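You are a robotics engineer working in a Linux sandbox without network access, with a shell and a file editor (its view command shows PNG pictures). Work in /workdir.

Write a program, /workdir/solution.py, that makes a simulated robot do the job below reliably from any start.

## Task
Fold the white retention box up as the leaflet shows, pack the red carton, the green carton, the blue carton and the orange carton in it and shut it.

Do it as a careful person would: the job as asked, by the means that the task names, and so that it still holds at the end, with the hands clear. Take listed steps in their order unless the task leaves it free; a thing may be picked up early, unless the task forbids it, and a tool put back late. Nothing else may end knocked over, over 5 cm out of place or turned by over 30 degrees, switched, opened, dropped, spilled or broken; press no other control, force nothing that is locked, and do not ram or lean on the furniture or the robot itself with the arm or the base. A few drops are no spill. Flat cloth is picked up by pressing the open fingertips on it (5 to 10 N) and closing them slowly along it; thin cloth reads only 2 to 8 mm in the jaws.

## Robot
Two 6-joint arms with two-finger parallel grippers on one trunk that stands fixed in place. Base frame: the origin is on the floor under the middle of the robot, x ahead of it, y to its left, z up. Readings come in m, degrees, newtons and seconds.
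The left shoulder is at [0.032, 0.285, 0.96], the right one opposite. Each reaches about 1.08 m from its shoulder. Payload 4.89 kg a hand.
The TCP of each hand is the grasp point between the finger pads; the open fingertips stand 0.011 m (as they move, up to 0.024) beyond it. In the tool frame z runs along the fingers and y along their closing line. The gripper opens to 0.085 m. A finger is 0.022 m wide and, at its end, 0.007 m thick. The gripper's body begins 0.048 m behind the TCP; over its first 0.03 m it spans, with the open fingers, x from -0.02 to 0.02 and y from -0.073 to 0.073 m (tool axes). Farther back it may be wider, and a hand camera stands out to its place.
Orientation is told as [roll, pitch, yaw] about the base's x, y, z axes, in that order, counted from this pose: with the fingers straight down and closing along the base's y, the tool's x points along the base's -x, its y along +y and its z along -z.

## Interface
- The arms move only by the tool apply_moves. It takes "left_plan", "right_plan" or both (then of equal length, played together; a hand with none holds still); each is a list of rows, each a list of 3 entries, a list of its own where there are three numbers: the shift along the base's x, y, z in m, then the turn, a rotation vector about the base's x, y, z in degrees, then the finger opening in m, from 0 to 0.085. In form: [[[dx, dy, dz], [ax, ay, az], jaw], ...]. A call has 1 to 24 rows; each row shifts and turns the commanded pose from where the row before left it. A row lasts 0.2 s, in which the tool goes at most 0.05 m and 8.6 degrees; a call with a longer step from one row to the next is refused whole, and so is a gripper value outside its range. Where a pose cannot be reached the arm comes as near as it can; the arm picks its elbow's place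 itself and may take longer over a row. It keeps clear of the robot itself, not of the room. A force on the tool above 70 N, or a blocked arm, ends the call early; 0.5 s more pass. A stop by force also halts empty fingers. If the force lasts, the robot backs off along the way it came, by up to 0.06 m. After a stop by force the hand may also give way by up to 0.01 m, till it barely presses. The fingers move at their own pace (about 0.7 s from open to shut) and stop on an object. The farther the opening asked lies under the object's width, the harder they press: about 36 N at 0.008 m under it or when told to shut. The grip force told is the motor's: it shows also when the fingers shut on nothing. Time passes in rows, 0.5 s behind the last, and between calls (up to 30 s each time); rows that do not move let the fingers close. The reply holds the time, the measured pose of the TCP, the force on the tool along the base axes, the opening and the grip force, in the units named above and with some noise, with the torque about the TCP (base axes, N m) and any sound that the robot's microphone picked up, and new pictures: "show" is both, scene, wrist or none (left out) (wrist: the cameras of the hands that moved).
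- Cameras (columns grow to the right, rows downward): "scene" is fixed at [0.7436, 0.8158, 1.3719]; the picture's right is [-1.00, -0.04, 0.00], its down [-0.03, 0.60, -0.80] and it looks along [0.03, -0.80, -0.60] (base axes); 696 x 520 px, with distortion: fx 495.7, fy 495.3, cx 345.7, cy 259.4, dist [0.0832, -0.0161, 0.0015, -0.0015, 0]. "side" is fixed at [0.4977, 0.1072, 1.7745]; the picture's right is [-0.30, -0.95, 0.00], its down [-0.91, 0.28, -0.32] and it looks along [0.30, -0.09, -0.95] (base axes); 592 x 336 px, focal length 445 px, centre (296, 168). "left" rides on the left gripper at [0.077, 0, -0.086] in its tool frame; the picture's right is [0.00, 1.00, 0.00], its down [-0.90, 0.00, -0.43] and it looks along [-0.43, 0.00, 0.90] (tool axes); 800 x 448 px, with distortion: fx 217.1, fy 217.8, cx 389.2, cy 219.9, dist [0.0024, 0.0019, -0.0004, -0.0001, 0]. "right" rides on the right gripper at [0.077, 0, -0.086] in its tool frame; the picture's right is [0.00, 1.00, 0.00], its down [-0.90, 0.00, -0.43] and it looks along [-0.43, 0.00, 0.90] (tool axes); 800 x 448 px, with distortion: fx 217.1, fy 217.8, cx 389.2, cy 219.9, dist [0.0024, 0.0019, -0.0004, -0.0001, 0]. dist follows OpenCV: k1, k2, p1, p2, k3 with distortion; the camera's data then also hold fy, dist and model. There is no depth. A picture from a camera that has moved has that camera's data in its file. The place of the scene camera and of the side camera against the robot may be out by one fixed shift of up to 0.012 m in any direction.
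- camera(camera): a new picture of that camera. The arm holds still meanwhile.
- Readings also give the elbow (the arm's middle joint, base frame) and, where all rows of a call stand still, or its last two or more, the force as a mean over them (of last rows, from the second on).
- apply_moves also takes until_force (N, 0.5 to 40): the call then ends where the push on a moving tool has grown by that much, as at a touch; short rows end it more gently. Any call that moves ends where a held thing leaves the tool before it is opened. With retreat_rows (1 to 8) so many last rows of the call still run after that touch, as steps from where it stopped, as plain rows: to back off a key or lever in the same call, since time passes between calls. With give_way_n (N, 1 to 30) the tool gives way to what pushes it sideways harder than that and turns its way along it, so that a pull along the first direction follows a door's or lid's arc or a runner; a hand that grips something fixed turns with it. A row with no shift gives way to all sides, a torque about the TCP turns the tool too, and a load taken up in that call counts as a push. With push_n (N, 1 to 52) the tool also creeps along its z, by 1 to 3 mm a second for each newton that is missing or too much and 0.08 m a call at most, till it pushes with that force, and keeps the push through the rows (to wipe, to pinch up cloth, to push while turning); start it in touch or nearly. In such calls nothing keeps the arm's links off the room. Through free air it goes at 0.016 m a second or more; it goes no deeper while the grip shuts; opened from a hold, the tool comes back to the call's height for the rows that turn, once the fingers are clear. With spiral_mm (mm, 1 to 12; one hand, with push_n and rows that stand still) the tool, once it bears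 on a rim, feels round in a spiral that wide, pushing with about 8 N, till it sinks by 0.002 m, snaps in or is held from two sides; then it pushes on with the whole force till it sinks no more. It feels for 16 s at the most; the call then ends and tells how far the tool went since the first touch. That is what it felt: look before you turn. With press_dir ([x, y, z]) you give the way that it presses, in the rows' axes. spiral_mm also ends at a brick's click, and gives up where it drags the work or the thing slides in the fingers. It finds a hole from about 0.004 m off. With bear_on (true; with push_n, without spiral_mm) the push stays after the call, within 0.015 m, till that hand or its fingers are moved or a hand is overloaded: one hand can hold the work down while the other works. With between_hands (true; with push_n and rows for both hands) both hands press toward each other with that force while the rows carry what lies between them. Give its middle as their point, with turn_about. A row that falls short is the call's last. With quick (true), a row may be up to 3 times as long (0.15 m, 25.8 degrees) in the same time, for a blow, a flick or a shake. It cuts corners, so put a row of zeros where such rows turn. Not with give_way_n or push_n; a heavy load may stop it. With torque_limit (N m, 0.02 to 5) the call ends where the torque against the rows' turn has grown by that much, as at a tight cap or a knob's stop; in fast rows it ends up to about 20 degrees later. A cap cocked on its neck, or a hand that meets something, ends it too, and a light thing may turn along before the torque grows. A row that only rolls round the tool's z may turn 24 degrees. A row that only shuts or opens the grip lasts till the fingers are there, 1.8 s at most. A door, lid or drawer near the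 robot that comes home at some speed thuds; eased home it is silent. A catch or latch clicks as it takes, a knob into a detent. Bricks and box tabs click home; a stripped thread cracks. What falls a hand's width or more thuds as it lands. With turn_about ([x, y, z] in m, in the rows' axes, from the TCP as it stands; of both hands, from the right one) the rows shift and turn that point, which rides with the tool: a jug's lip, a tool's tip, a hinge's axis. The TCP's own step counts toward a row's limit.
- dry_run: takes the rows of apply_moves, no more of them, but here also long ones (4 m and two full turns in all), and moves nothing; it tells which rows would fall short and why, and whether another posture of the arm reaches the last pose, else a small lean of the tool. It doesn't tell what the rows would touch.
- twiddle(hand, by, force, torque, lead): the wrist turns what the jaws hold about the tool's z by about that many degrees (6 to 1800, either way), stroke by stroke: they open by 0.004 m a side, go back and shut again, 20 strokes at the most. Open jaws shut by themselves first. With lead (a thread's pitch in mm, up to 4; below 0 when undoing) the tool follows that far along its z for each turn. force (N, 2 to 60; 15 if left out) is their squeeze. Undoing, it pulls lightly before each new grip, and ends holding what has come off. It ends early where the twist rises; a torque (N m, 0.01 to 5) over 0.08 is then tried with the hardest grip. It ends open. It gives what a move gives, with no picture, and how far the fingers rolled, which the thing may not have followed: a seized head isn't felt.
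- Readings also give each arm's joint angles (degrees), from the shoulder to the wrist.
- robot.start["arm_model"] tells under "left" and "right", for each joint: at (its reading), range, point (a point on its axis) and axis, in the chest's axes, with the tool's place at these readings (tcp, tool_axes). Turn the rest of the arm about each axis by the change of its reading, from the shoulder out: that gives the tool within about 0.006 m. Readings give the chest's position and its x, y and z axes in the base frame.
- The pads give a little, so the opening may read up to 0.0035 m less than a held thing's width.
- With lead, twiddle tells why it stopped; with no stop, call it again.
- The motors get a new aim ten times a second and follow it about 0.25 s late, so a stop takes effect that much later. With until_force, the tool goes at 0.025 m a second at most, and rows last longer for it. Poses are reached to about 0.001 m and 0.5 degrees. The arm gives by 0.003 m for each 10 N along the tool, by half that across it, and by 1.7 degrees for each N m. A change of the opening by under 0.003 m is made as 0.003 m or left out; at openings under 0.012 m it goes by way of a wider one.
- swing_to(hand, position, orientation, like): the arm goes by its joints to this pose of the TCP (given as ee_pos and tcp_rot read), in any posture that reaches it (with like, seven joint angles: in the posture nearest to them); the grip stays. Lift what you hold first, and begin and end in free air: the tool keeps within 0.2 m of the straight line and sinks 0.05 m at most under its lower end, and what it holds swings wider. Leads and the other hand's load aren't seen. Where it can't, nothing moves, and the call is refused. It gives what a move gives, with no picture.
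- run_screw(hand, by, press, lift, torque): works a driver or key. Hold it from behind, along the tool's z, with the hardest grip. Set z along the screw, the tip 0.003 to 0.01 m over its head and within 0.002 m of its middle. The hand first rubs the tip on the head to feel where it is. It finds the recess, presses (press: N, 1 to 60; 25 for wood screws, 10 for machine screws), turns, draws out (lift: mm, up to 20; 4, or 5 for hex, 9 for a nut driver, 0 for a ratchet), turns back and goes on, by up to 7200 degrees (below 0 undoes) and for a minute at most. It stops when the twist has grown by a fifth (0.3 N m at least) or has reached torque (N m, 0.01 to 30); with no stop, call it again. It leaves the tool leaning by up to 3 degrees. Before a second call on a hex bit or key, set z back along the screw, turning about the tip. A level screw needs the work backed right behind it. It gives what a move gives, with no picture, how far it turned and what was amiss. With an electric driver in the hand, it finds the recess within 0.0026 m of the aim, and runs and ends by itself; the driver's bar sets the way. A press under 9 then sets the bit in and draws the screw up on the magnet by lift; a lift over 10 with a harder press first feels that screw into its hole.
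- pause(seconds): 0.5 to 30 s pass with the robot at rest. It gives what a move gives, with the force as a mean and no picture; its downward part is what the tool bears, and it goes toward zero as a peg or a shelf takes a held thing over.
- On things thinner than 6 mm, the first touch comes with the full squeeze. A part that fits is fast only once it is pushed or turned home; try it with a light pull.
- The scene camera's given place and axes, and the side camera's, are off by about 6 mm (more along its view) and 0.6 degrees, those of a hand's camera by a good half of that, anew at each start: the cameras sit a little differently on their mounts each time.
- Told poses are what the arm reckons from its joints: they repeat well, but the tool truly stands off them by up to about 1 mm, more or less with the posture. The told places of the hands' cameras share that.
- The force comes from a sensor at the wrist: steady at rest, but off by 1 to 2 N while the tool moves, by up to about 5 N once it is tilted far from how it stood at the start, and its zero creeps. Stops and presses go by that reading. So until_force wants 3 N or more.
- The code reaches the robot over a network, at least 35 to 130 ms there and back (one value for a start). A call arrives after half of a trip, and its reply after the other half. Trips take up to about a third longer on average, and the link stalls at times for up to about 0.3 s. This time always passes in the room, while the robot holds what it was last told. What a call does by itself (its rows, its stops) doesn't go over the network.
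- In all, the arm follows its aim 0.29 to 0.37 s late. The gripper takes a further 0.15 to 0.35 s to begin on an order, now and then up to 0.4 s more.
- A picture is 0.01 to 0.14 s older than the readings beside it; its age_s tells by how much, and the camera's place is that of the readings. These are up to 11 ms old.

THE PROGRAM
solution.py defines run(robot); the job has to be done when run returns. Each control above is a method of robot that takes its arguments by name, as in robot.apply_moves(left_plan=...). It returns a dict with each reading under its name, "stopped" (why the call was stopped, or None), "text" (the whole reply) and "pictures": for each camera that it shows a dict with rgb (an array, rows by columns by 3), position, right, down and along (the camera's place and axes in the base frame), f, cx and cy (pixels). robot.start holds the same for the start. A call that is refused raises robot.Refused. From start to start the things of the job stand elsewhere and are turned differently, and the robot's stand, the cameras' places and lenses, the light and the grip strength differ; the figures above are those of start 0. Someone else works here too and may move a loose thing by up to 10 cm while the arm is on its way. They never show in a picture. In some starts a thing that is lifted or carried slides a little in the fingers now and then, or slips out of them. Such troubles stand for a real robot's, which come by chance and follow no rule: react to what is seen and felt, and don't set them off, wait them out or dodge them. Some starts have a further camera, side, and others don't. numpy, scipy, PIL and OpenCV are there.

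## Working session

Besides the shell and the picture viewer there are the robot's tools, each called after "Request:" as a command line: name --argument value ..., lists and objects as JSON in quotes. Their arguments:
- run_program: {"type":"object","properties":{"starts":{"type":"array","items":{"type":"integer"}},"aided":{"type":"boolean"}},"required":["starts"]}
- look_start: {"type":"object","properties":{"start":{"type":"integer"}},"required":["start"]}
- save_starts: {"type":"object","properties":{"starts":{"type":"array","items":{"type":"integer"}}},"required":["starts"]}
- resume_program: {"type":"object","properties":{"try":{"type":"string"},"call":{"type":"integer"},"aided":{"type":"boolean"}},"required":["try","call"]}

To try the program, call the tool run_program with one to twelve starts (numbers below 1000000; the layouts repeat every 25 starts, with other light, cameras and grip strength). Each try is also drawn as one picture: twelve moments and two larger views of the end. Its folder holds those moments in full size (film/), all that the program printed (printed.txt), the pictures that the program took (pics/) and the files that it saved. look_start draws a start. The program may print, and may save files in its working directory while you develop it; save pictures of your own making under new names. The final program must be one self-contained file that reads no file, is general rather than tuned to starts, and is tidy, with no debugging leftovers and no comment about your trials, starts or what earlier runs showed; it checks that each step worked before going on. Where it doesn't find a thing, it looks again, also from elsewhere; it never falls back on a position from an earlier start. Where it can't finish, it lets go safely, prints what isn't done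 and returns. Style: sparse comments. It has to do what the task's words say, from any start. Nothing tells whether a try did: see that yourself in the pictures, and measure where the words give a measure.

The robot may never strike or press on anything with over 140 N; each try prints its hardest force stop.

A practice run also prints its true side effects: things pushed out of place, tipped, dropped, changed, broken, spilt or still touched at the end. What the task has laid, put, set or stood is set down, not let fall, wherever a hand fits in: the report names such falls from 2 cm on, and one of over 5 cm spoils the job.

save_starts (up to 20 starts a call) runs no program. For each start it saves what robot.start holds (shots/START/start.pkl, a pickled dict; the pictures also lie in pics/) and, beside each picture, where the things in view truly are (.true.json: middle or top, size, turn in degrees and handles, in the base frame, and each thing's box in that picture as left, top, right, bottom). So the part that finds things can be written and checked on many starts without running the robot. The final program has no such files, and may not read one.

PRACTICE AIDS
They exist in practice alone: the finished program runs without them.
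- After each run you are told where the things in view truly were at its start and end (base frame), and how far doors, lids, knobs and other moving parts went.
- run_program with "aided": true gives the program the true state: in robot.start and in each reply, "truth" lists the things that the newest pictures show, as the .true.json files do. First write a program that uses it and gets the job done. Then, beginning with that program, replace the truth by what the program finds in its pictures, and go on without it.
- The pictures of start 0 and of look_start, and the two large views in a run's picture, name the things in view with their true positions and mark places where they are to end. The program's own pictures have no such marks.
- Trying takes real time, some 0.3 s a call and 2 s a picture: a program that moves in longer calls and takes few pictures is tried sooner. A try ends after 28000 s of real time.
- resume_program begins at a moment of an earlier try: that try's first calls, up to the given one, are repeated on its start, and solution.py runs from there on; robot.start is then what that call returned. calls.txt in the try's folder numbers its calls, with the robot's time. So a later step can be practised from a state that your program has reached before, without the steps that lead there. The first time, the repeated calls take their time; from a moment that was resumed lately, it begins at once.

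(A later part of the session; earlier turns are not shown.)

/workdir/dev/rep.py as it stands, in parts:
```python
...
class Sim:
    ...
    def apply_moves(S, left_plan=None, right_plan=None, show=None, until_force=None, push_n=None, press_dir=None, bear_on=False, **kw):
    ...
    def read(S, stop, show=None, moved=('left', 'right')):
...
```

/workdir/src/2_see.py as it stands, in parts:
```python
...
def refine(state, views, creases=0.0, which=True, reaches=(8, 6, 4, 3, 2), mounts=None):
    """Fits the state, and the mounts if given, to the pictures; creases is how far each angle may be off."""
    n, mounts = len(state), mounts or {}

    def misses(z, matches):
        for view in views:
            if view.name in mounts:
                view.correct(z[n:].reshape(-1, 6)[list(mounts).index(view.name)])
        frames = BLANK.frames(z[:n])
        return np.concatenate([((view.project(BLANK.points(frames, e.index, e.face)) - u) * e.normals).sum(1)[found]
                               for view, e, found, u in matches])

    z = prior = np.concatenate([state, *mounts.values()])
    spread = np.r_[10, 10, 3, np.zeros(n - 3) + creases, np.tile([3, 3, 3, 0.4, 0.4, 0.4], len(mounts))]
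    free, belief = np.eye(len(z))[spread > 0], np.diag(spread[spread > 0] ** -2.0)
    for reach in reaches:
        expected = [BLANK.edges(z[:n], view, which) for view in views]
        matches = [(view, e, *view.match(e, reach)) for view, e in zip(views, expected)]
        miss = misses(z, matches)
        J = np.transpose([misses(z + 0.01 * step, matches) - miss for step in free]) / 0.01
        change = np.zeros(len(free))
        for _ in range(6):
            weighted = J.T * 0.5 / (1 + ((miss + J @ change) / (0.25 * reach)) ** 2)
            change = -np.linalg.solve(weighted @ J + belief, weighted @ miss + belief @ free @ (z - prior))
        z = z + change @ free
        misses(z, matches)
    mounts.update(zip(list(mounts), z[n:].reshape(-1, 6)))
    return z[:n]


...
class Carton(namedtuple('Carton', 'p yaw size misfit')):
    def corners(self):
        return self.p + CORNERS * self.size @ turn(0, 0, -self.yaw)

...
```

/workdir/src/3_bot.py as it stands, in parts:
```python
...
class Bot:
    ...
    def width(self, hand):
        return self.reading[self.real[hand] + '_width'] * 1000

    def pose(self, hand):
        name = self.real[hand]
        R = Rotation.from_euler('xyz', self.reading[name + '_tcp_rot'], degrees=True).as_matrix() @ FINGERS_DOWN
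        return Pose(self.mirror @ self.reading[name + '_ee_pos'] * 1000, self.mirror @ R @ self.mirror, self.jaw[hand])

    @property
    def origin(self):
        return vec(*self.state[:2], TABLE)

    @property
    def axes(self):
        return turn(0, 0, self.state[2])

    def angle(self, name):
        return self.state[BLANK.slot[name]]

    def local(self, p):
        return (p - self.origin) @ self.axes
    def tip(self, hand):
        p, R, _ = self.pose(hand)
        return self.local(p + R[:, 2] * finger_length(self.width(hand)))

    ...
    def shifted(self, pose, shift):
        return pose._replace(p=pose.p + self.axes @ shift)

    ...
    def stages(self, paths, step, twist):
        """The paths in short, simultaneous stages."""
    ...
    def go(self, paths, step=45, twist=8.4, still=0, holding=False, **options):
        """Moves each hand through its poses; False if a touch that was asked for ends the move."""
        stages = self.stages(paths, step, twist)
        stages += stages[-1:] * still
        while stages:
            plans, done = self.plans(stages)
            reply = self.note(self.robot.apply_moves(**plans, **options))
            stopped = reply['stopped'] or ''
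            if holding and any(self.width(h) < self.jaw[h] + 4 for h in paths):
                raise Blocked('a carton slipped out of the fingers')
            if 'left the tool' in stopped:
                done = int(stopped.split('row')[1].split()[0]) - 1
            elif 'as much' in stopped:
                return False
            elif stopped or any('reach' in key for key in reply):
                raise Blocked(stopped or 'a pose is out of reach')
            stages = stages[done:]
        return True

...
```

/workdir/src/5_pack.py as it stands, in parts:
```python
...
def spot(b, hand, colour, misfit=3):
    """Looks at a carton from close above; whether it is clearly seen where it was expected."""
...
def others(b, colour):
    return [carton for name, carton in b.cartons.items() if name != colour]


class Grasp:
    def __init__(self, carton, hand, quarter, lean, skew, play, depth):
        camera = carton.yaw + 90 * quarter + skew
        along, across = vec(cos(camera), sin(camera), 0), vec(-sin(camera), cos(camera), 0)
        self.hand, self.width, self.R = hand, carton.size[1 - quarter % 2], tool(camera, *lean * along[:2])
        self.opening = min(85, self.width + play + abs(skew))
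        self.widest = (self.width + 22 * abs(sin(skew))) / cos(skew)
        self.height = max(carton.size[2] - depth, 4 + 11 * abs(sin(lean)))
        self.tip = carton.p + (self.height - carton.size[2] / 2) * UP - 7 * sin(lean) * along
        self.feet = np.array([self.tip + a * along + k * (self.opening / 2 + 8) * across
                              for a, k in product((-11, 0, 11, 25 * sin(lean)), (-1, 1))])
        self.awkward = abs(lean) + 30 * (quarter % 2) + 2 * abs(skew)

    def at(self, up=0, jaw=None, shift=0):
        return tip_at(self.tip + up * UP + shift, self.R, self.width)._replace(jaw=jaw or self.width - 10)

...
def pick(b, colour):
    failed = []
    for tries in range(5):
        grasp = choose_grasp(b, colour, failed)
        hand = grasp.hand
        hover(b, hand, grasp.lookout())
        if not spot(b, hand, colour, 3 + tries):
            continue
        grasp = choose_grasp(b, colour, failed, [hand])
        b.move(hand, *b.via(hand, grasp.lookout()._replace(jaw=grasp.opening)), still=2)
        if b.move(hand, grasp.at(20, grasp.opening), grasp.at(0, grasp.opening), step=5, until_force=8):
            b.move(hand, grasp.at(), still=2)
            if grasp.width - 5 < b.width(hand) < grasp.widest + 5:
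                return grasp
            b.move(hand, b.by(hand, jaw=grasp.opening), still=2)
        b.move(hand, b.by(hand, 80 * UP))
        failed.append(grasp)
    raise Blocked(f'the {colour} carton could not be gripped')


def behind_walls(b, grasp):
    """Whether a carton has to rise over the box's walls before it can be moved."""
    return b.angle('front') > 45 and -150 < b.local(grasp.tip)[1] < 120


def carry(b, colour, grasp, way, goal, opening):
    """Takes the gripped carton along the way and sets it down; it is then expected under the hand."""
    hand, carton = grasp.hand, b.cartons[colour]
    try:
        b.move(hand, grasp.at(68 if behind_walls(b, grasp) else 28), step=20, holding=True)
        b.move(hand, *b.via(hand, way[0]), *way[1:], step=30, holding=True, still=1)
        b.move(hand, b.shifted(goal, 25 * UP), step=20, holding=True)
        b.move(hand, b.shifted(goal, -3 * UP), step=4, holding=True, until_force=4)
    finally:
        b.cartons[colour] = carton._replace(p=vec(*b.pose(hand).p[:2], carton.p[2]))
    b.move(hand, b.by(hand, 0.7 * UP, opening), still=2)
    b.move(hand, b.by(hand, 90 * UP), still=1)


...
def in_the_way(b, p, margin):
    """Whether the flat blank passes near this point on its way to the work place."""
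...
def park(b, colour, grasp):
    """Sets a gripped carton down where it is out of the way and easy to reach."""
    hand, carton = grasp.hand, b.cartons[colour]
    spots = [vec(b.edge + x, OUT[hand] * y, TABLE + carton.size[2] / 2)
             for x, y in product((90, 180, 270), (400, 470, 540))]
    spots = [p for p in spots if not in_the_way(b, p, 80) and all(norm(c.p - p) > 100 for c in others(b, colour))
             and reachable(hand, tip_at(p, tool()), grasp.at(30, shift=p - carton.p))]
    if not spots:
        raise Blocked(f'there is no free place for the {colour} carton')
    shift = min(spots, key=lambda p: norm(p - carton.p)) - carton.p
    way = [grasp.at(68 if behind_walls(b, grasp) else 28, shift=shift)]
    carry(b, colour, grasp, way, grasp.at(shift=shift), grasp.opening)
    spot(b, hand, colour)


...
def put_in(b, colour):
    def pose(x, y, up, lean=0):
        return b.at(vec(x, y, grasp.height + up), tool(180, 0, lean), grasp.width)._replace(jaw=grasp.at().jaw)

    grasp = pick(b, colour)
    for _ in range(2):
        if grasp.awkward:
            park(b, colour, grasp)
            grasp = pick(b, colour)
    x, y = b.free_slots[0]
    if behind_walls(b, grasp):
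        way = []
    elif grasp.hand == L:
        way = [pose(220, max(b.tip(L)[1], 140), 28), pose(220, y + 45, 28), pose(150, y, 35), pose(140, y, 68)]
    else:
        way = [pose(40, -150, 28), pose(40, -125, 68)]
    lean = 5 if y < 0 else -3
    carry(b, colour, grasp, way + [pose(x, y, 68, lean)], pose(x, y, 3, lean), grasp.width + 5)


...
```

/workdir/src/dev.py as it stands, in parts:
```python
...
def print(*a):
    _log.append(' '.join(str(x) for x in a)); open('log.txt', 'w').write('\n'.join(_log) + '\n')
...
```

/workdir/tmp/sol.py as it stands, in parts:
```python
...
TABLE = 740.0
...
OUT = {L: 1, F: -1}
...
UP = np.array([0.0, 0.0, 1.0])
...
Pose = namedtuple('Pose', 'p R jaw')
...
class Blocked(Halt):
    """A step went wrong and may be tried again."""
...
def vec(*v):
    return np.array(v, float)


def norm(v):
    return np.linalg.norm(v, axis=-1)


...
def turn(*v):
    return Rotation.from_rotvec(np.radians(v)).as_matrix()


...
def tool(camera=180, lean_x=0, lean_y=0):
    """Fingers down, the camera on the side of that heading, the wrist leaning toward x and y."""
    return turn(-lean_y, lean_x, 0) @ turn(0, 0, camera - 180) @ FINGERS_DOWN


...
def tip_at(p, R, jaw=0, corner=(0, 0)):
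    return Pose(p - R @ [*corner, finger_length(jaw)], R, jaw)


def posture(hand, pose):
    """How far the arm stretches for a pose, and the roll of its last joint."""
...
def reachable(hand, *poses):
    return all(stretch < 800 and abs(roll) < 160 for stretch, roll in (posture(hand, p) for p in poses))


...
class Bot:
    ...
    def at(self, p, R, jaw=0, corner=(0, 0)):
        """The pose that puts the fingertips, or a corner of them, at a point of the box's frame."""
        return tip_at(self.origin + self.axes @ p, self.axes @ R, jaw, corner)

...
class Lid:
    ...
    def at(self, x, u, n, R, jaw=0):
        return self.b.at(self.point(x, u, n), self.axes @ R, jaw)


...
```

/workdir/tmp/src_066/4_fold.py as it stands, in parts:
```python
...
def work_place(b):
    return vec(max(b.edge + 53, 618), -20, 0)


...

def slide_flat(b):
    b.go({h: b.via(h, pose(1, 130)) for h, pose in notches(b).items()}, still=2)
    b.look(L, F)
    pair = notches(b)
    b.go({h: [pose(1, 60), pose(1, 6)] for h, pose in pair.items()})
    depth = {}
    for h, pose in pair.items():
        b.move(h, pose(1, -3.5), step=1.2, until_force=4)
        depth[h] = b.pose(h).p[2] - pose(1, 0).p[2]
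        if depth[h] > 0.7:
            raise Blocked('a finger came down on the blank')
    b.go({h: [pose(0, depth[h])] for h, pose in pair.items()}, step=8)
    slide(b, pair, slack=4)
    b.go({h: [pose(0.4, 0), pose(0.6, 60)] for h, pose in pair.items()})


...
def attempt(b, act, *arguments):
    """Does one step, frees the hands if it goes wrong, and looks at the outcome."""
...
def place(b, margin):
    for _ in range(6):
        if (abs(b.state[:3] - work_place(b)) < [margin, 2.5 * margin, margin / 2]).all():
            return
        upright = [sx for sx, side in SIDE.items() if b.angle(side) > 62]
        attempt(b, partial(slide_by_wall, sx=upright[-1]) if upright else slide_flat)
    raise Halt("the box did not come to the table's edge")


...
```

View /workdir/runs/070_start264/film.png

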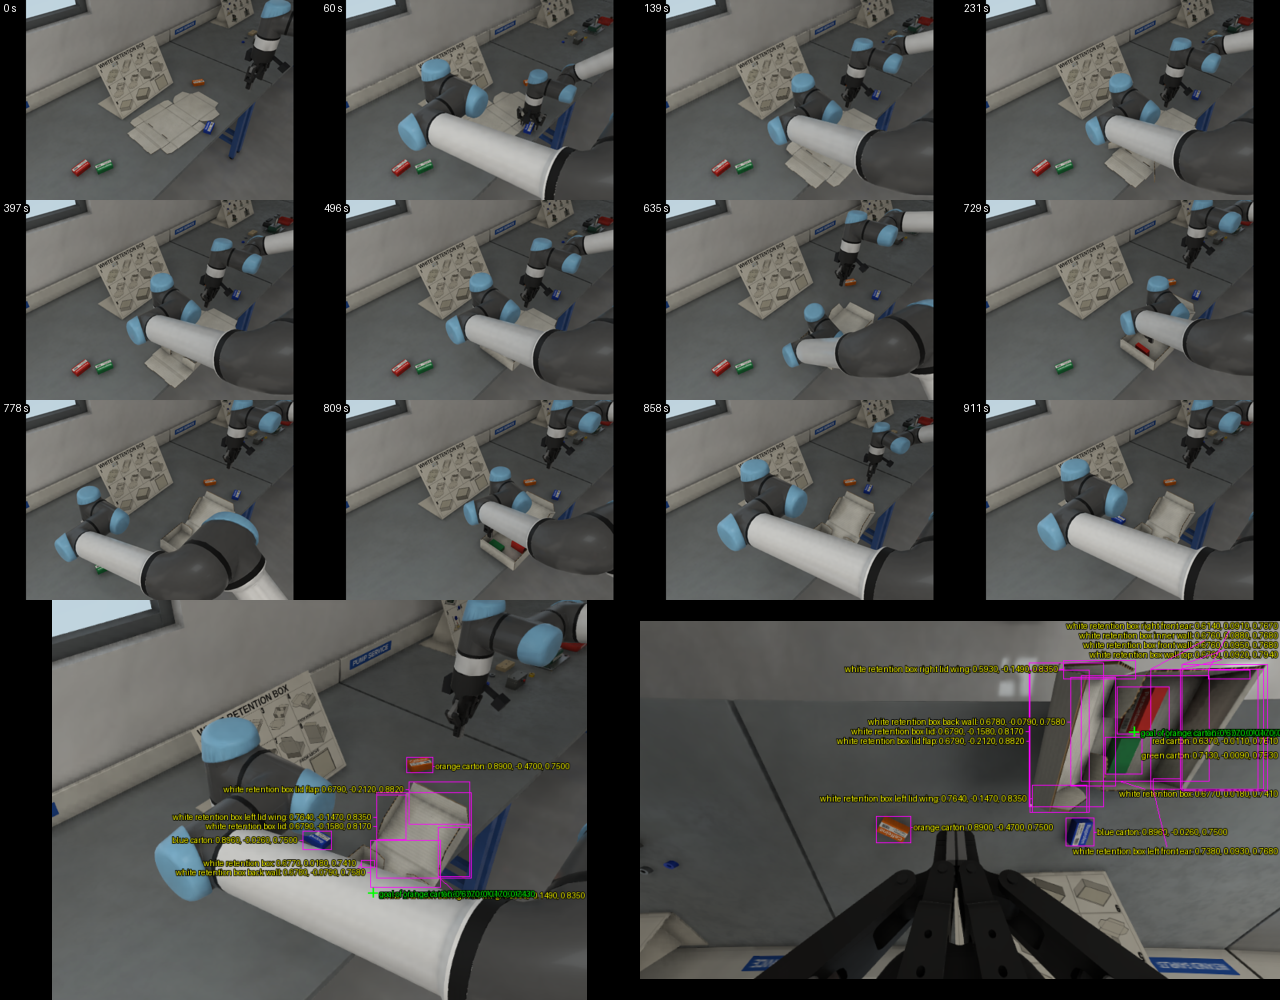

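```bash
cd /workdir; python - <<'E'
import sys,pickle; sys.path.insert(0,'/workdir/tmp')
from sol import *
class B(Bot):
    def __init__(s): pass
for st in ([677.3,-18.7,-0.7],[672,-20,0],[682,-40,-4],[624,-20,0]):
    b=B(); b.state=np.r_[st,np.zeros(14)]
    print(st)
    for x,y,up in ((220,560,28),(220,140,28),(220,73,28),(220,19,28),(205,73,28),(150,28,35),(150,-26,35),(140,-26,68),(140,28,68),(220,19,130),(38,-26,160)):
        print('   ',(x,y,up), np.round(posture(L,b.at(vec(x,y,7+up),tool(),36)),0), np.round(posture(L,b.at(vec(x,y,7+up),tool(180,-10),36)),0))
E
grep -l "out of reach" runs/*/log.txt; grep -h "out of reach" runs/0[5-7]*/log.txt | sort | uniq -c | cut -c1-150; grep -rn "reach" dev/*.py | head
```

```text
[677.3, -18.7, -0.7]
    (220, 560, 28) [746. -18.] [700. -18.]
    (220, 140, 28) [785.  10.] [741.  11.]
    (220, 73, 28) [810.  15.] [767.  15.]
    (220, 19, 28) [832.  18.] [790.  18.]
    (205, 73, 28) [796.  15.] [753.  15.]
    (150, 28, 35) [766.  19.] [724.  19.]
    (150, -26, 35) [793.  22.] [752.  23.]
    (140, -26, 68) [788.  22.] [747.  23.]
    (140, 28, 68) [762.  19.] [719.  20.]
    (220, 19, 130) [848.  18.] [805.  18.]
    (38, -26, 160) [724.  25.] [683.  26.]
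[672, -20, 0]
    (220, 560, 28) [734. -17.] [688. -18.]
    (220, 140, 28) [778.  11.] [734.  12.]
    (220, 73, 28) [803.  15.] [761.  16.]
    (220, 19, 28) [827.  19.] [785.  19.]
    (205, 73, 28) [790.  16.] [747.  16.]
    (150, 28, 35) [761.  20.] [720.  20.]
    (150, -26, 35) [788.  23.] [748.  24.]
    (140, -26, 68) [784.  23.] [743.  24.]
    (140, 28, 68) [757.  20.] [715.  21.]
    (220, 19, 130) [843.  19.] [799.  19.]
    (38, -26, 160) [721.  26.] [680.  27.]
[682, -40, -4]
    (220, 560, 28) [778. -18.] [732. -19.]
    (220, 140, 28) [809.   9.] [765.   9.]
    (220, 73, 28) [832.  13.] [788.  14.]
    (220, 19, 28) [853.  16.] [810.  17.]
    (205, 73, 28) [818.  13.] [774.  14.]
    (150, 28, 35) [786.  17.] [744.  18.]
    (150, -26, 35) [811.  20.] [770.  21.]
    (140, -26, 68) [806.  21.] [765.  21.]
    (140, 28, 68) [781.  17.] [738.  18.]
    (220, 19, 130) [868.  16.] [824.  17.]
    (38, -26, 160) [740.  23.] [698.  24.]
[624, -20, 0]
    (220, 560, 28) [686. -18.] [640. -19.]
    (220, 140, 28) [733.  12.] [689.  12.]
    (220, 73, 28) [759.  16.] [717.  17.]
    (220, 19, 28) [784.  20.] [743.  20.]
    (205, 73, 28) [746.  16.] [704.  17.]
    (150, 28, 35) [719.  21.] [678.  22.]
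    (150, -26, 35) [747.  24.] [708.  25.]
    (140, -26, 68) [743.  24.] [703.  25.]
    (140, 28, 68) [715.  21.] [673.  22.]
    (220, 19, 130) [801.  20.] [758.  20.]
    (38, -26, 160) [683.  28.] [644.  29.]
runs/004_start19/log.txt
runs/010_start19/log.txt
runs/012_start19/log.txt
runs/017_start19/log.txt
runs/033_start0/log.txt
runs/033_start24/log.txt
runs/036_start5/log.txt
runs/041_start24/log.txt
runs/053_start24/log.txt
runs/055_start21/log.txt
runs/066_start230/log.txt
runs/070_start264/log.txt
      2   !! Blocked a pose is out of reach in _go3
      1   !! Blocked a pose is out of reach in carry
      1   !! Blocked a pose is out of reach in rest
      1   !! Blocked a pose is out of reach in run
      2   !! Blocked a pose is out of reach in withdraw
      1 Stopped: a pose is out of reach. Not done: pack the blue carton; pack the orange carton; shut the lid; push the box away from the table's edge
      1 Stopped: the orange carton is out of reach. Not done: pack the orange carton; shut the lid; push the box away from the table's edge; end.
dev/carry.py:16:                if not all(reachable(h, *g.at(up)) for up in (0, 80)): continue
dev/carry.py:24:    if not reachable(h, *W(60)): raise Halt
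dev/carry.py:26:    if not reachable(h, *W(12)): raise Halt
dev/carry.py:61:             and reachable(h, p, tool()) and reachable(h, *g.at(30, shift=p - here))]
dev/core.py:24:def reachable(h, p, R, jaw=0):
dev/core.py:84:            elif o['stopped'] or any('reach' in k for k in o):
dev/find.py:20:    reach = (pixels @ FAN).max(0); fits = []
dev/find.py:24:        def gaps(q): return ((view.project(block(q).corners()) @ FAN).max(0) - reach) * scale
dev/fold.py:28:        pairs = [pair for pair in pairs if all(reachable(h, *W(1, z)) for h, W in pair.items() for z in (0, 130))]
dev/g6.py:9:            lean = next((l for l in (0, 6, 12, 18, 24, 30, 36, 42) if all(reachable(h, *tip_at(c + B @ (p + z * UP), B @ tool(180, -l))) for z in (0, 80))), 99)
```

```bash
cd /workdir; for s in 250 262; do echo "#### $s"; grep -n "DROP\|LANDED\|== step 1[0-9]\|Stopped\|grasp \|!!" runs/070_start$s/log.txt | awk '/step 10/{p=1} p' | cut -c1-190 | head -44; done
```

```text
#### 250
164:== step 10 pack the red carton call 351
165:  grasp red left 0 56.0 7 8.0
168:  grasp red left 0 56.0 7 8.0
173:  grasp red left 30 85 7 8.0
177:  grasp red left 42 85 7 8.0
181:  grasp red left 42 85 7 8.0
190:  grasp red left 0 56.0 7 8.0
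194:  grasp red left 0 56.0 7 8.0
198:  DROP red left [-38.   26.8  98.5]
200:  LANDED True [-36.7  29.7  13. ] {'size': [0.066, 0.036, 0.021], 'yaw': 178.0, 'tilt': 0, 'foot_top_z': [0.743, 0.764]}
203:  grasp red right 12 56.0 7 6.8
206:  grasp red right 12 56.0 7 7.3
215:  grasp red right 0 56.0 7 8.0
219:  grasp red right 0 56.0 7 8.0
229:== step 11 pack the green carton call 443
230:  grasp green left 0 56.0 7 8.0
233:  grasp green left 0 56.0 7 8.0
237:  DROP green left [89.  27.4 98.5]
239:  LANDED True [134.  28.  33.] {'size': [0.066, 0.036, 0.021], 'yaw': 179.0, 'tilt': 90, 'foot_top_z': [0.74, 0.806]}
242:  grasp green right 0 41.0 52 8.0
245:  grasp green right 0 41.0 52 8.0
255:  grasp green right 0 41.0 52 8.0
258:  grasp green right 0 41.0 52 8.0
268:  grasp green right 0 41.0 52 8.0
271:  grasp green right 0 41.0 52 8.0
281:  grasp green right 0 41.0 52 8.0
284:  grasp green right 0 41.0 52 8.0
294:  grasp green right 0 41.0 52 8.0
297:  grasp green right 0 41.0 52 8.0
307:Stopped: the green carton did not get into the box. Not done: pack the green carton; pack the blue carton; pack the orange carton; shut the lid; push the box away from the table's edge; 
#### 262
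173:== step 10 pack the red carton call 349
174:  grasp red left 0 56.0 7 8.0
177:  grasp red left 0 56.0 7 8.0
181:  DROP red left [110.3  27.8  98.5]
183:  LANDED True [133.1   0.1  33. ] {'size': [0.066, 0.036, 0.021], 'yaw': -41.0, 'tilt': 90, 'foot_top_z': [0.74, 0.806]}
186:  grasp red right 0 41.0 52 8.0
189:  grasp red right 0 41.0 52 8.0
199:  grasp red right 0 41.0 52 8.0
202:  grasp red right 0 41.0 52 8.0
212:  grasp red right 0 41.0 52 8.0
215:  grasp red right 0 41.0 52 8.0
225:  grasp red right 0 41.0 52 8.0
228:  grasp red right 0 41.0 52 8.0
238:  grasp red right 0 41.0 52 8.0
241:  grasp red right 0 41.0 52 8.0
251:Stopped: the red carton did not get into the box. Not done: pack the red carton; pack the green carton; pack the blue carton; pack the orange carton; shut the lid; push the box away from
```

```bash
cd /workdir; sed -n 164,200p runs/070_start250/log.txt | cut -c1-170; grep -n "reach" runs/066_start230/log.txt | cut -c1-150; awk '/== step 12/{p=1} p' runs/066_start230/log.txt | cut -c1-160 | head -50
```

```text
== step 10 pack the red carton call 351
  grasp red left 0 56.0 7 8.0
  . hover 354 l tip [263.9 443.5 100. ] F [0.1 0.1 1.2] w 85.1
  carton red (array([906.9, 419.8]), 112, 21, np.float64(0.6)) [-0.1 -1.2]
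  grasp red left 0 56.0 7 8.0
  . pick 357 l tip [266.2 445.2  89.9] F [ 0.  -0.3  0.5] w 56.3
  . pick 358 l tip [266.4 445.5   9.9] F [ 0.2 -0.3  1. ] w 56.3
  . pick 359 l tip [265.3 444.7   5.8] F [-0.5 -0.3  0.8] w 26.5
  . pick 360 l tip [265.3 444.8  10.6] F [-0.5 -0.2  0.1] w 56.3
  grasp red left 30 85 7 8.0
  . rest 363 r tip [  93.8 -309.1  244.9] F [-0.2  0.7  0.7] w 0.0
  . hover 364 l tip [265.6 444.5  93.6] F [ 0.  -0.3  0.6] w 85.1
  carton red (array([988. , 395.6]), 108, 21, np.float64(3.1)) [-3.   1.6]
  grasp red left 42 85 7 8.0
  . rest 368 r tip [  94.3 -308.8  244.7] F [-0.   0.2  0.8] w 0.0
  . hover 369 l tip [331.1 417.2  91.5] F [ 0.9 -0.5 -0.2] w 85.1
  carton red (array([991.2, 393.5]), 108, 21, np.float64(0.5)) [ 0.2 -0.5]
  grasp red left 42 85 7 8.0
  . pick 372 l tip [334.7 414.1  91.8] F [ 0.6  0.1 -0.6] w 85.1
  . pick 373 l tip [350.5 421.4  13.9] F [ 1.3 -0.1  0.8] w 85.1
  . pick 374 l tip [351.8 420.4   6.5] F [1.4 0.  0.9] w 64.8
  . carry 376 l tip [200.8 425.   35.3] F [ 1.9 -1.1 -0.2] w 64.8
  . carry 378 l tip [200.9 424.8   6.7] F [1.4 0.  0.6] w 64.8
  . carry 379 l tip [199.6 424.3  13.4] F [ 1.2 -0.2  0.1] w 84.8
  . carry 380 l tip [199.6 424.3 103.7] F [ 1.4 -0.2 -0.3] w 84.8
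  carton red (array([840.2, 400. ]), 109, 21, np.float64(0.6)) [-0.8 -0. ]
  grasp red left 0 56.0 7 8.0
  . rest 384 r tip [  94.5 -308.3  244.7] F [0.2 0.4 0.2] w 0.0
  . hover 385 l tip [199.4 423.1  99.7] F [0.3 0.  0.4] w 84.8
  carton red (array([840.3, 399.6]), 108, 21, np.float64(0.5)) [-0.7 -0.4]
  grasp red left 0 56.0 7 8.0
  . pick 388 l tip [199.4 423.1  90.7] F [ 0.3 -0.8  0.5] w 56.0
  . pick 389 l tip [199.5 423.5  10.3] F [0.2 0.  1.2] w 56.0
  . pick 390 l tip [199.6 423.4   6.9] F [0.7 0.2 1. ] w 35.3
  DROP red left [-38.   26.8  98.5]
  . carry 394 l tip [-38.   28.2  73.9] F [ 0.9 -0.7  0.4] w 26.5
  LANDED True [-36.7  29.7  13. ] {'size': [0.066, 0.036, 0.021], 'yaw': 178.0, 'tilt': 0, 'foot_top_z': [0.743, 0.764]}
329:  !! Blocked a pose is out of reach in _go3
419:  !! Blocked a pose is out of reach in _go3
== step 12 pack the blue carton call 487
  grasp blue left 0 56.0 8.0
  . _go3 490 l tip [ 47.  559.8  99.9] F [-0.5  1.2  0.8] w 85.2
  carton blue (array([678.8, 540.3]), -5, 21, np.float64(0.5)) [0.8 0.3]
  grasp blue left 0 56.0 8.0
  . _go3 493 l tip [ 49.4 558.9  90.7] F [-1.1  0.6  0.4] w 56.4
  . _go3 494 l tip [ 48.1 559.3  10.9] F [0.1 1.4 0.5] w 56.4
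  . _go3 495 l tip [ 48.  559.3   7.2] F [-0.5  0.4  1. ] w 35.6
  DROP blue left [89.  23.4 98.5]
  . _go3 499 l tip [38.  28.1 74.3] F [-0.   1.7  0.4] w 26.4
  LANDED True [163.6  15.   10. ] {'size': [0.066, 0.036, 0.021], 'yaw': 14.0, 'tilt': 180, 'foot_top_z': [0.74, 0.761]}
L51 pack t=932 [626.2 -18.6  -0.4] sup 0.80 cpu 0 err [ 0.2  0.4 -0.4]
  carton blue (array([791.1,  -4.5]), 168, 21, np.float64(0.9)) [1.1 0.5]
  grasp blue right 0 56.0 8.0
  . _go3 514 r tip [165.3  15.4  99.6] F [-0.9  0.2  0.2] w 84.8
  carton blue (array([791.3,  -5.4]), 166, 21, np.float64(0.5)) [ 1.3 -0.4]
  grasp blue right 0 56.0 8.0
  . _go3 517 r tip [164.7  14.3  90.6] F [-0.7  0.2  0.4] w 56.0
  . _go3 518 r tip [164.7  14.3  10.9] F [-0.7 -0.3  0.1] w 56.0
  . _go3 519 r tip [164.9  14.3   6.6] F [-0.7 -0.1  0.5] w 35.6
  . _go3 521 r tip [38.5 28.  75.7] F [-1.1 -0.2  0. ] w 35.6
  . _go3 523 r tip [38.1 28.2 10.4] F [-0.3 -0.7  0.6] w 35.6
  . _go3 524 r tip [38.1 28.2 11.6] F [-0.8 -0.1  0.3] w 41.6
  . _go3 525 r tip [ 38.   28.1 101.6] F [-0.4 -0.  -0.1] w 41.6
L53 pack t=964 [626.2 -18.9  -0.4] sup 0.82 cpu 0 err [ 0.2  0.1 -0.4]
  carton blue (array([666.5,  11. ]), 1, 21, np.float64(0.8)) [2.5 3. ]
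== step 13 pack the orange carton call 532
  grasp orange left 0 56.0 8.0
  . _go3 535 l tip [248.5 484.9  99.2] F [-0.4  0.6  0.5] w 84.8
  carton orange (array([879.7, 463.2]), 108, 21, np.float64(0.4)) [-0.3  0.2]
  grasp orange left 0 56.0 8.0
  . _go3 538 l tip [250.2 483.3  90.6] F [-0.2  1.3  0.7] w 56.0
  . _go3 539 l tip [250.1 483.3  10.6] F [-0.3  0.8  1.3] w 56.0
  . _go3 540 l tip [249.8 484.2   7.1] F [-0.2  0.7  0.6] w 35.2
  DROP orange left [80.7 22.3 98.5]
  . _go3 544 l tip [21.1 25.7 74.1] F [-0.7  0.4  0.3] w 26.4
  LANDED True [76.6 22.4 56. ] {'size': [0.066, 0.036, 0.021], 'yaw': 0.0, 'tilt': 52, 'foot_top_z': [0.764, 0.829]}
L55 pack t=1002 [626.1 -18.7  -0.4] sup 0.80 cpu 0 err [ 0.1  0.3 -0.4]
  carton orange (array([720.4, -22.2]), 161, 21, np.float64(5.1)) [ 17.4 -25.2]
  grasp orange right 52 76.0 -1.2
  . _go3 559 r tip [112.   -2.3  97.4] F [-0.6 -0.   0.7] w 84.8
  carton orange None None
  carton orange (array([721.9, -48.8]), 143, 21, np.float64(7.8)) [ 18.9 -51.8]
  carton orange (array([715.3, -50. ]), 128, 21, np.float64(6.7)) [ 12.3 -53. ]
  carton orange None None
  carton orange (array([718.6, -22.9]), 158, 21, np.float64(6.1)) [ 15.6 -25.9]
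  grasp orange right 64 76.0 4.6
  . _go3 584 r tip [126.8  -4.3  92.7] F [-0.9 -0.   0.9] w 84.8
  carton orange None None
  carton orange (array([722.1, -48.9]), 143, 21, np.float64(7.7)) [ 19.1 -51.9]
```

```bash
cd /workdir; cat > solution.py <<'E'
def run(robot):
    s = robot.start
    for h in ('left','right'): print(h, s[h+'_ee_pos'], s[h+'_tcp_rot'], s[h+'_contact_force'])
    h = 'right'
    r = robot.apply_moves(**{h+'_plan': [[[0,0,-0.0012],[0,0,0],0]]*8}, until_force=4)
    print(r['text'][:700])
    for i in range(10):
        r = robot.apply_moves(**{h+'_plan': [[[0,0,-0.0005],[0,0,0],0]]+[[[0,0,0],[0,0,0],0]]*3})
        print(r[h+'_ee_pos'], r[h+'_contact_force'])
E
```

```text
(no output)
```

Request:
resume_program --try "070_start252" --call 73 --aided true

```text
start 252: the program ran to its end; ended at 112 s after 11 calls; force stops 0; side effects: none; picture: runs/071_start252/film.png
truly, at the start (base frame, m): white retention box middle [0.802, 0.011, 0.741], turned 155.0 degrees; red carton middle [0.787, 0.286, 0.75], turned -64.0 degrees; white retention box inside top [0.802, 0.01, 0.743], turned 155.0 degrees; green carton middle [0.97, 0.219, 0.75], turned 123.0 degrees; blue carton middle [0.756, -0.394, 0.75], turned -132.0 degrees; orange carton middle [0.901, -0.422, 0.75], turned -64.0 degrees; white retention box right front ear middle [0.738, 0.154, 0.741], turned to -0.0 degrees (shut 90.0, open 0.0); white retention box inner wall middle [0.87, 0.159, 0.741], turned to -0.0 degrees (shut 90.0, open 0.0); white retention box wall top middle [0.858, 0.132, 0.741], turned to -0.0 degrees (shut 90.0, open 0.0); white retention box front wall middle [0.845, 0.105, 0.741], turned to -0.0 degrees (shut 90.0, open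 0.0); white retention box right side middle [0.695, 0.061, 0.741], turned to 0.0 degrees (shut 90.0, open 0.0); white retention box left front ear middle [0.952, 0.055, 0.741], turned to -0.0 degrees (shut 90.0, open 0.0); white retention box right back ear middle [0.652, -0.033, 0.741], turned to 0.0 degrees (shut 90.0, open 0.0)
truly, at the end (base frame, m): white retention box middle [0.802, 0.011, 0.741], turned 155.0 degrees; red carton middle [0.799, 0.4, 0.75], turned -64.0 degrees; white retention box inside top [0.802, 0.01, 0.743], turned 155.0 degrees; green carton middle [0.889, 0.471, 0.75], turned 122.0 degrees; blue carton middle [0.756, -0.394, 0.75], turned -132.0 degrees; orange carton middle [0.901, -0.422, 0.75], turned -64.0 degrees; white retention box right front ear middle [0.738, 0.154, 0.741], turned to -0.0 degrees (shut 90.0, open 0.0); white retention box left back ear middle [0.867, -0.131, 0.741], turned to 0.0 degrees (shut 90.0, open 0.0); white retention box left lid wing middle [0.814, -0.219, 0.741], turned to 0.0 degrees (shut 90.0, open 0.0); white retention box inner wall middle [0.87, 0.159, 0.741], turned to -0.0 degrees (shut 90.0, open 0.0); white retention box wall top middle [0.858, 0.132, 0.741], turned to -0.0 degrees (shut 90.0, open 0.0); white retention box front wall middle [0.845, 0.105, 0.741], turned to -0.0 degrees (shut 90.0, open 0.0); white retention box back wall middle [0.759, -0.083, 0.741], turned to -0.0 degrees (shut 90.0, open 0.0); white retention box lid middle [0.718, -0.172, 0.741], turned to 0.0 degrees (shut 90.0, open 0.0); white retention box left side middle [0.91, -0.038, 0.741], turned to -0.0 degrees (shut 90.0, open 0.0); white retention box right side middle [0.695, 0.061, 0.741], turned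 to 0.0 degrees (shut 90.0, open 0.0)
truly, parts that move: white retention box right front ear turns from 90 (shut) to 0 (open) degrees: -0 at the start, -0 to -0 on the way, -0 at the end; white retention box inner wall turns from 90 (shut) to 0 (open) degrees: -0 at the start, -0 to -0 on the way, -0 at the end; white retention box wall top turns from 90 (shut) to 0 (open) degrees: -0 at the start, -0 to -0 on the way, -0 at the end; white retention box front wall turns from 90 (shut) to 0 (open) degrees: -0 at the start, -0 to -0 on the way, -0 at the end; white retention box right side turns from 90 (shut) to 0 (open) degrees: 0 at the start, 0 to 0 on the way, 0 at the end; white retention box left front ear turns from 90 (shut) to 0 (open) degrees: -0 at the start, -0 to -0 on the way, -0 at the end; white retention box right back ear turns from 90 (shut) to 0 (open) degrees: 0 at the start, 0 to 0 on the way, 0 at the end; white retention box lid flap turns from 90 (shut) to 0 (open) degrees: 0 at the start, 0 to 0 on the way, 0 at the end
left [0.7642, 0.1958, 0.7641] [0.1, 0.1, -24.9] [0.2, 0.1, 0.4]
right [0.8665, -0.1823, 0.7706] [0.3, 0.1, -24.6] [-0.4, -0.3, 0.9]
time_s: 96.7
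left_ee_pos: [0.7642, 0.1958, 0.7641]
left_tcp_rot: [0.2, 0.1, -24.9]
left_contact_force: [0.0, -0.4, 0.0]
left_ft_torque: [0.05, 0.0, 0.02]
left_width: 0.0
left_finger_force: 28.5
left_joint angles: [7.3, 48.0, 0.0, 79.4, 127.4, 90.2, -17.6]
left_elbow: [0.372, 0.373, 1.244]
right_ee_pos: [0.8664, -0.1821, 0.7659]
right_tcp_rot: [0.3, 0.1, -24.6]
right_contact_force: [0.1, -0.7, 0.7]
right_ft_torque: [0.12, -0.01, -0.01]
right_width: 0.0
right_finger_force: 32.2
right_joint angles: [7.2, 60.9, 0.0, 53.1, 114.1, 89.7, 31.8]
right_elbow: [0.4269, -0.3671, 1.167]
right joints allow a turn about the tool's z of: [140.0, -200.0]
chest position: [-0.0001, -0.0, 0.9601]
chest axes: [[
[0.8664, -0.1821, 0.7658] [-0.2, -0.5, 2.7]
[0.8664, -0.1821, 0.7658] [-0.7, -0.7, 2.8]
[0.8664, -0.1821, 0.7658] [-1.0, -0.6, 4.7]
[0.8664, -0.1821, 0.7658] [-1.0, -0.8, 4.7]
[0.8664, -0.1821, 0.7658] [-1.5, -1.1, 6.6]
[0.8664, -0.1821, 0.7658] [-1.5, -1.0, 6.6]
[0.8664, -0.1821, 0.7658] [-2.2, -1.2, 8.4]
[0.8664, -0.1821, 0.7658] [-2.4, -1.4, 8.3]
[0.8664, -0.1821, 0.7658] [-2.9, -1.3, 10.4]
[0.8664, -0.1821, 0.7658] [-2.7, -1.2, 10.4]
```

```bash
cd /workdir; cp -r src tmp/src_071; python - <<'E'
import re
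def sub(f, a, b):
    s = open(f).read(); assert s.count(a) == 1, (f, a, s.count(a)); open(f, 'w').write(s.replace(a, b))
f='src/4_fold.py'
sub(f, "def slide_flat(b):", "def slide_flat(b, tries):")
sub(f, "if depth[h] > 0.7:", "if depth[h] > 1.5 + tries / 2:")
sub(f, """    for _ in range(6):
        if (abs(b.state[:3] - work_place(b))""", """    for tries in range(8):
        if (abs(b.state[:3] - work_place(b))""")
sub(f, """        attempt(b, partial(slide_by_wall, sx=upright[-1]) if upright else slide_flat)
""", """        if upright:
            attempt(b, slide_by_wall, upright[-1])
        else:
            attempt(b, slide_flat, tries)
""")
f='src/3_bot.py'
sub(f, """            stopped = reply['stopped'] or ''
""", """            stopped = reply['stopped'] or ''
            short = max(norm(self.pose(h).p - goal.p) for h, goal in stages[done - 1].items())
""")
sub(f, "elif stopped or any('reach' in key for key in reply):", "elif stopped or short > 30 and any('reach' in key for key in reply):")
f='src/5_pack.py'
sub(f, """        if not spot(b, hand, colour, 3 + tries):
            continue""", """        if not spot(b, hand, colour, 3 + tries):
            failed = []
            continue""")
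sub(f, "self.awkward = abs(lean) + 30 * (quarter % 2) + 2 * abs(skew)", "self.awkward = abs(lean) + 30 * (quarter % 2 + carton.on_end) + 2 * abs(skew)")
sub(f, '''    """Sets a gripped carton down where it is out of the way and easy to reach."""
    hand, carton = grasp.hand, b.cartons[colour]
    spots = [vec(b.edge + x, OUT[hand] * y, TABLE + carton.size[2] / 2)
             for x, y in product((90, 180, 270), (400, 470, 540))]
    spots = [p for p in spots if not in_the_way(b, p, 80) and all(norm(c.p - p) > 100 for c in others(b, colour))
             and reachable(hand, tip_at(p, tool()), grasp.at(30, shift=p - carton.p))]
    if not spots:
        raise Blocked(f'there is no free place for the {colour} carton')
    shift = min(spots, key=lambda p: norm(p - carton.p)) - carton.p
    way = [grasp.at(68 if behind_walls(b, grasp) else 28, shift=shift)]
    carry(b, colour, grasp, way, grasp.at(shift=shift), grasp.opening)
''', '''    """Sets a gripped carton down where it is out of the way and easy to reach; one that stood on end is tipped over."""
    hand, carton, held = grasp.hand, b.cartons[colour], grasp.at()
    spots = [vec(b.edge + x, OUT[hand] * y, carton.p[2]) for x, y in product((90, 180, 270), (400, 470, 540))]
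    spots = [p for p in spots if not in_the_way(b, p, 80) and all(norm(c.p - p) > 100 for c in others(b, colour))
             and reachable(hand, tip_at(p, tool()))]
    tilts = [turn(*a * carton.on_end * held.R[:, 1]) for a in (-42, 42)]
    goals = [Pose(p + tilt @ (held.p - carton.p), tilt @ held.R, held.jaw) for p, tilt in product(spots, tilts)]
    goals = [goal for goal in goals if goal.R[2, 2] < -0.55 and reachable(hand, b.shifted(goal, 30 * UP))]
    if not goals:
        raise Blocked(f'there is no free place for the {colour} carton')
    goal = min(goals, key=lambda goal: norm(goal.p - held.p))
    carry(b, colour, grasp, [b.shifted(goal, clearance(b, grasp) * UP)], goal, grasp.opening)
''')
sub(f, """    def at(self, up=0, jaw=None, shift=0):""", """    def at(self, up=0, jaw=None, shift=0):""")
sub(f, '''def carry(b, colour''', '''def clearance(b, grasp):
    return 68 if behind_walls(b, grasp) else 28


def carry(b, colour''')
sub(f, "grasp.at(68 if behind_walls(b, grasp) else 28), step=20", "grasp.at(clearance(b, grasp)), step=20")
sub(f, "b.shifted(goal, -3 * UP), step=4", "b.shifted(goal, -5 * UP), step=4")
sub(f, "way = [pose(220, max(b.tip(L)[1], 140), 28), pose(220, y + 45, 28), pose(150, y, 35), pose(140, y, 68)]",
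       "way = [pose(212, max(b.tip(L)[1], 140), 28), pose(212, 80, 28), pose(150, y, 35), pose(140, y, 68)]")
f='src/2_see.py'
sub(f, """    def corners(self):""", """    @property
    def on_end(self):
        return int(self.size[2] > 50)

    def corners(self):""")
E
cat src/x8.py; grep -n "shift" src/5_pack.py
```

```text
# drops at chosen places
DROPS = {}; CUR = [None]; _go2 = Bot.go; _put = put_in
WHERE = dict(red=(30, -45), green=(54, 20), blue=(-10, -22), orange=(38, -42))
def put_in(b, colour):
    CUR[0] = colour; return _put(b, colour)
def tell(b, tag, hand):
    FRESH.clear(); O['shoot'](b, 'scene', hand); t = TRUTH[CUR[0] + ' carton']; x = true_state(TRUTH, b.side)
    print('  ' + tag, CUR[0] + ' carton' in FRESH, (b.mirror @ t['centre'] * 1000 - [x[0], x[1], TABLE]) @ turn(0, 0, x[2]), 'yaw', t['yaw'], 'tilt', t['tilt'], 'box', x[:3])
def _go3(b, paths, **kw):
    if kw.get('holding') and kw.get('step') == 30 and CUR[0] and CUR[0] not in DROPS:
        hand = list(paths)[0]; st = [s[hand] for s in b.stages(paths, 30, 8.4)]
        if (abs(b.local(st[-1].p)[:2]) < 80).all():
            DROPS[CUR[0]] = 1; jaw = st[0].jaw; p = b.local(st[-1].p); p[:2] = WHERE[CUR[0]]
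            last = st[-1]._replace(p=b.origin + b.axes @ p)
            _go2(b, {hand: [*paths[hand][:-1], last]}, step=31, still=2); _go2(b, {hand: [last._replace(jaw=jaw + 25)]}, still=4); _go2(b, {hand: [last]}, still=2)
            print('  DROP'); tell(b, 'LANDED', hand)
            raise Blocked('a carton slipped out of the fingers')
    return _go2(b, paths, **kw)
Bot.go = _go3
48:    def at(self, up=0, jaw=None, shift=0):
49:        return tip_at(self.tip + up * UP + shift, self.R, self.width)._replace(jaw=jaw or self.width - 10)
120:        b.move(hand, b.shifted(goal, 25 * UP), step=20, holding=True)
121:        b.move(hand, b.shifted(goal, -5 * UP), step=4, holding=True, until_force=4)
153:    goals = [goal for goal in goals if goal.R[2, 2] < -0.55 and reachable(hand, b.shifted(goal, 30 * UP))]
157:    carry(b, colour, grasp, [b.shifted(goal, clearance(b, grasp) * UP)], goal, grasp.opening)
```

```bash
cd /workdir; python - <<'E'
def sub(f, a, b):
    s = open(f).read(); assert s.count(a) == 1, (f, a, s.count(a)); open(f, 'w').write(s.replace(a, b))
f='src/5_pack.py'
sub(f, """    def at(self, up=0, jaw=None, shift=0):
        return tip_at(self.tip + up * UP + shift, self.R, self.width)._replace(jaw=jaw or self.width - 10)

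    def lookout(self):
        return self.at(0, 85, -80 * self.R[:, 2])
""", """    def at(self, up=0, jaw=None):
        return tip_at(self.tip + up * UP, self.R, self.width)._replace(jaw=jaw or self.width - 10)

    def lookout(self):
        return tip_at(self.tip - 80 * self.R[:, 2], self.R, self.width)._replace(jaw=85)
""")
E
sed -n 178,190p runs/070_start262/log.txt | cut -c1-150; sed -n 234,244p runs/070_start250/log.txt | cut -c1-150; sed -n 358,372p runs/070_start262/calls.txt; src/build dev stop=11 resume=070_start262:10; awk 'length>120' src/[1-5]*.py
```

```text
  . pick 355 l tip [ 33.8 419.7  90.4] F [-0.8 -0.2  1.1] w 56.4
  . pick 356 l tip [ 34.6 419.9  10.3] F [-0.5  0.3  0.7] w 56.4
  . pick 357 l tip [ 35.  420.    8.2] F [-0.6  0.3  3.1] w 35.4
  DROP red left [110.3  27.8  98.5]
  . carry 361 l tip [50.7 28.2 75. ] F [-0.4  0.3  0.4] w 25.8
  LANDED True [133.1   0.1  33. ] {'size': [0.066, 0.036, 0.021], 'yaw': -41.0, 'tilt': 90, 'foot_top_z': [0.74, 0.806]}
L37 pack t=694 [628.2 -20.1  -0.1] sup 0.80 cpu 0 err [ 1.2 -0.1 -0.1]
  carton red (array([762.6, -20.8]), 49, 66, np.float64(2.4)) [ 1.6 -0.8]
  grasp red right 0 41.0 52 8.0
  . hover 376 r tip [134.5  -0.3 144.8] F [-0.9  0.5  0.1] w 84.7
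  carton red (array([762.2, -20.4]), 48, 66, np.float64(1.6)) [ 1.2 -0.4]
  grasp red right 0 41.0 52 8.0
  . pick 379 r tip [133.3   0.1 134.3] F [-0.3  0.1  0.2] w 40.8
  . pick 449 l tip [107.9 490.1  91. ] F [ 0.  -0.2  0.8] w 56.3
  . pick 450 l tip [108.2 490.3  10.1] F [0.6 0.4 1.1] w 56.3
  . pick 451 l tip [107.3 491.2   6.6] F [-0.4 -0.4  0.9] w 35.3
  DROP green left [89.  27.4 98.5]
  . carry 455 l tip [39.1 27.8 74.4] F [0.5 0.5 0.1] w 26.5
  LANDED True [134.  28.  33.] {'size': [0.066, 0.036, 0.021], 'yaw': 179.0, 'tilt': 90, 'foot_top_z': [0.74, 0.806]}
L48 pack t=866 [632.4 -19.   -1.2] sup 0.75 cpu 0 err [-0.6 -0.  -0.2] front=84(90)
  carton green (array([766.6,   5.3]), 90, 66, np.float64(3.1)) [-0.4 -0.7]
  grasp green right 0 41.0 52 8.0
  . hover 470 r tip [134.3  26.9 146.2] F [-0.5  1.2  0.9] w 85.1
  carton green (array([766.6,   6.3]), 89, 66, np.float64(1.8)) [-0.4  0.3]
358 674.2 s apply_moves
359 679.6 s apply_moves
360 680.9 s apply_moves
361 682.5 s apply_moves
362 682.5 s camera
363 682.6 s camera
364 684.3 s apply_moves
365 685.7 s apply_moves
366 687.2 s apply_moves
367 688.0 s apply_moves
368 690.6 s apply_moves
369 691.5 s apply_moves
370 693.8 s apply_moves
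371 693.8 s camera
372 693.8 s camera
/workdir/runs/070_start262 call 349
```

Request:
resume_program --try "070_start262" --call 372 --aided true

```text
start 262: the program ran to its end; ended at 761 s after 47 calls; force stops 0; side effects: none; picture: runs/072_start262/film.png
truly, at the start (base frame, m): white retention box middle [0.76, -0.068, 0.741], turned 4.0 degrees; red carton middle [0.657, 0.297, 0.75], turned 54.0 degrees; white retention box inside top [0.76, -0.066, 0.743], turned 4.0 degrees; green carton middle [0.85, 0.307, 0.75], turned -45.0 degrees; blue carton middle [0.777, -0.441, 0.75], turned -138.0 degrees; orange carton middle [0.693, -0.361, 0.75], turned -8.0 degrees; white retention box left lid wing middle [0.639, 0.129, 0.741], turned to 0.0 degrees (shut 90.0, open 0.0); white retention box left front ear middle [0.65, -0.179, 0.741], turned to -0.0 degrees (shut 90.0, open 0.0); white retention box lid flap middle [0.739, 0.226, 0.741], turned to 0.0 degrees (shut 90.0, open 0.0); white retention box lid middle [0.746, 0.133, 0.741], turned to 0.0 degrees (shut 90.0, open 0.0); white retention box left back ear middle [0.635, 0.026, 0.741], turned to 0.0 degrees (shut 90.0, open 0.0); white retention box inner wall middle [0.772, -0.23, 0.741], turned to -0.0 degrees (shut 90.0, open 0.0); white retention box back wall middle [0.753, 0.035, 0.741], turned to -0.0 degrees (shut 90.0, open 0.0); white retention box wall top middle [0.77, -0.2, 0.741], turned to -0.0 degrees (shut 90.0, open 0.0); white retention box front wall middle [0.768, -0.171, 0.741], turned to -0.0 degrees (shut 90.0, open 0.0); white retention box left side middle [0.643, -0.076, 0.741], turned to -0.0 degrees (shut 90.0, open 0.0)
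truly, at the end (base frame, m): white retention box middle [0.627, -0.02, 0.741], turned 0.0 degrees; red carton middle [0.589, 0.009, 0.761], turned -180.0 degrees; white retention box inside top [0.627, -0.018, 0.743], turned 0.0 degrees; green carton middle [0.842, 0.4, 0.75], turned -45.0 degrees; blue carton middle [0.777, -0.441, 0.75], turned -138.0 degrees; orange carton middle [0.693, -0.361, 0.75], turned -8.0 degrees; white retention box wall top middle [0.627, -0.093, 0.794], turned to 94.5 degrees (shut 90.0, open 0.0); white retention box front wall middle [0.627, -0.097, 0.768], turned to 89.5 degrees (shut 90.0, open 0.0); white retention box inner wall middle [0.627, -0.089, 0.768], turned to 84.7 degrees (shut 90.0, open 0.0); white retention box right front ear middle [0.689, -0.093, 0.767], turned to 89.6 degrees (shut 90.0, open 0.0); white retention box lid flap middle [0.628, 0.211, 0.883], turned to 57.7 degrees (shut 90.0, open 0.0); white retention box left front ear middle [0.566, -0.093, 0.768], turned to 89.6 degrees (shut 90.0, open 0.0); white retention box right lid wing middle [0.713, 0.146, 0.835], turned to 93.4 degrees (shut 90.0, open 0.0); white retention box right side middle [0.718, -0.02, 0.768], turned to 91.1 degrees (shut 90.0, open 0.0); white retention box lid middle [0.628, 0.156, 0.817], turned to 0.1 degrees (shut 90.0, open 0.0); white retention box left side middle [0.536, -0.02, 0.768], turned to 90.7 degrees (shut 90.0, open 0.0)
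truly, parts that move: white retention box left lid wing turns from 90 (shut) to 0 (open) degrees: 0 at the start, 0 to 164.2 on the way, 94.5 at the end; white retention box left front ear turns from 90 (shut) to 0 (open) degrees: -0 at the start, -71.1 to 144 on the way, 89.6 at the end; white retention box lid flap turns from 90 (shut) to 0 (open) degrees: 0 at the start, 0 to 105.4 on the way, 57.7 at the end; white retention box lid turns from 90 (shut) to 0 (open) degrees: 0 at the start, -2 to 7.7 on the way, 0.1 at the end; white retention box left back ear turns from 90 (shut) to 0 (open) degrees: 0 at the start, -71.1 to 151.4 on the way, 87 at the end; white retention box inner wall turns from 90 (shut) to 0 (open) degrees: -0 at the start, -0 to 109 on the way, 84.7 at the end; white retention box back wall turns from 90 (shut) to 0 (open) degrees: -0 at the start, -1.2 to 89 on the way, 37.4 at the end; white retention box wall top turns from 90 (shut) to 0 (open) degrees: -0 at the start, -0 to 99 on the way, 94.5 at the end
```

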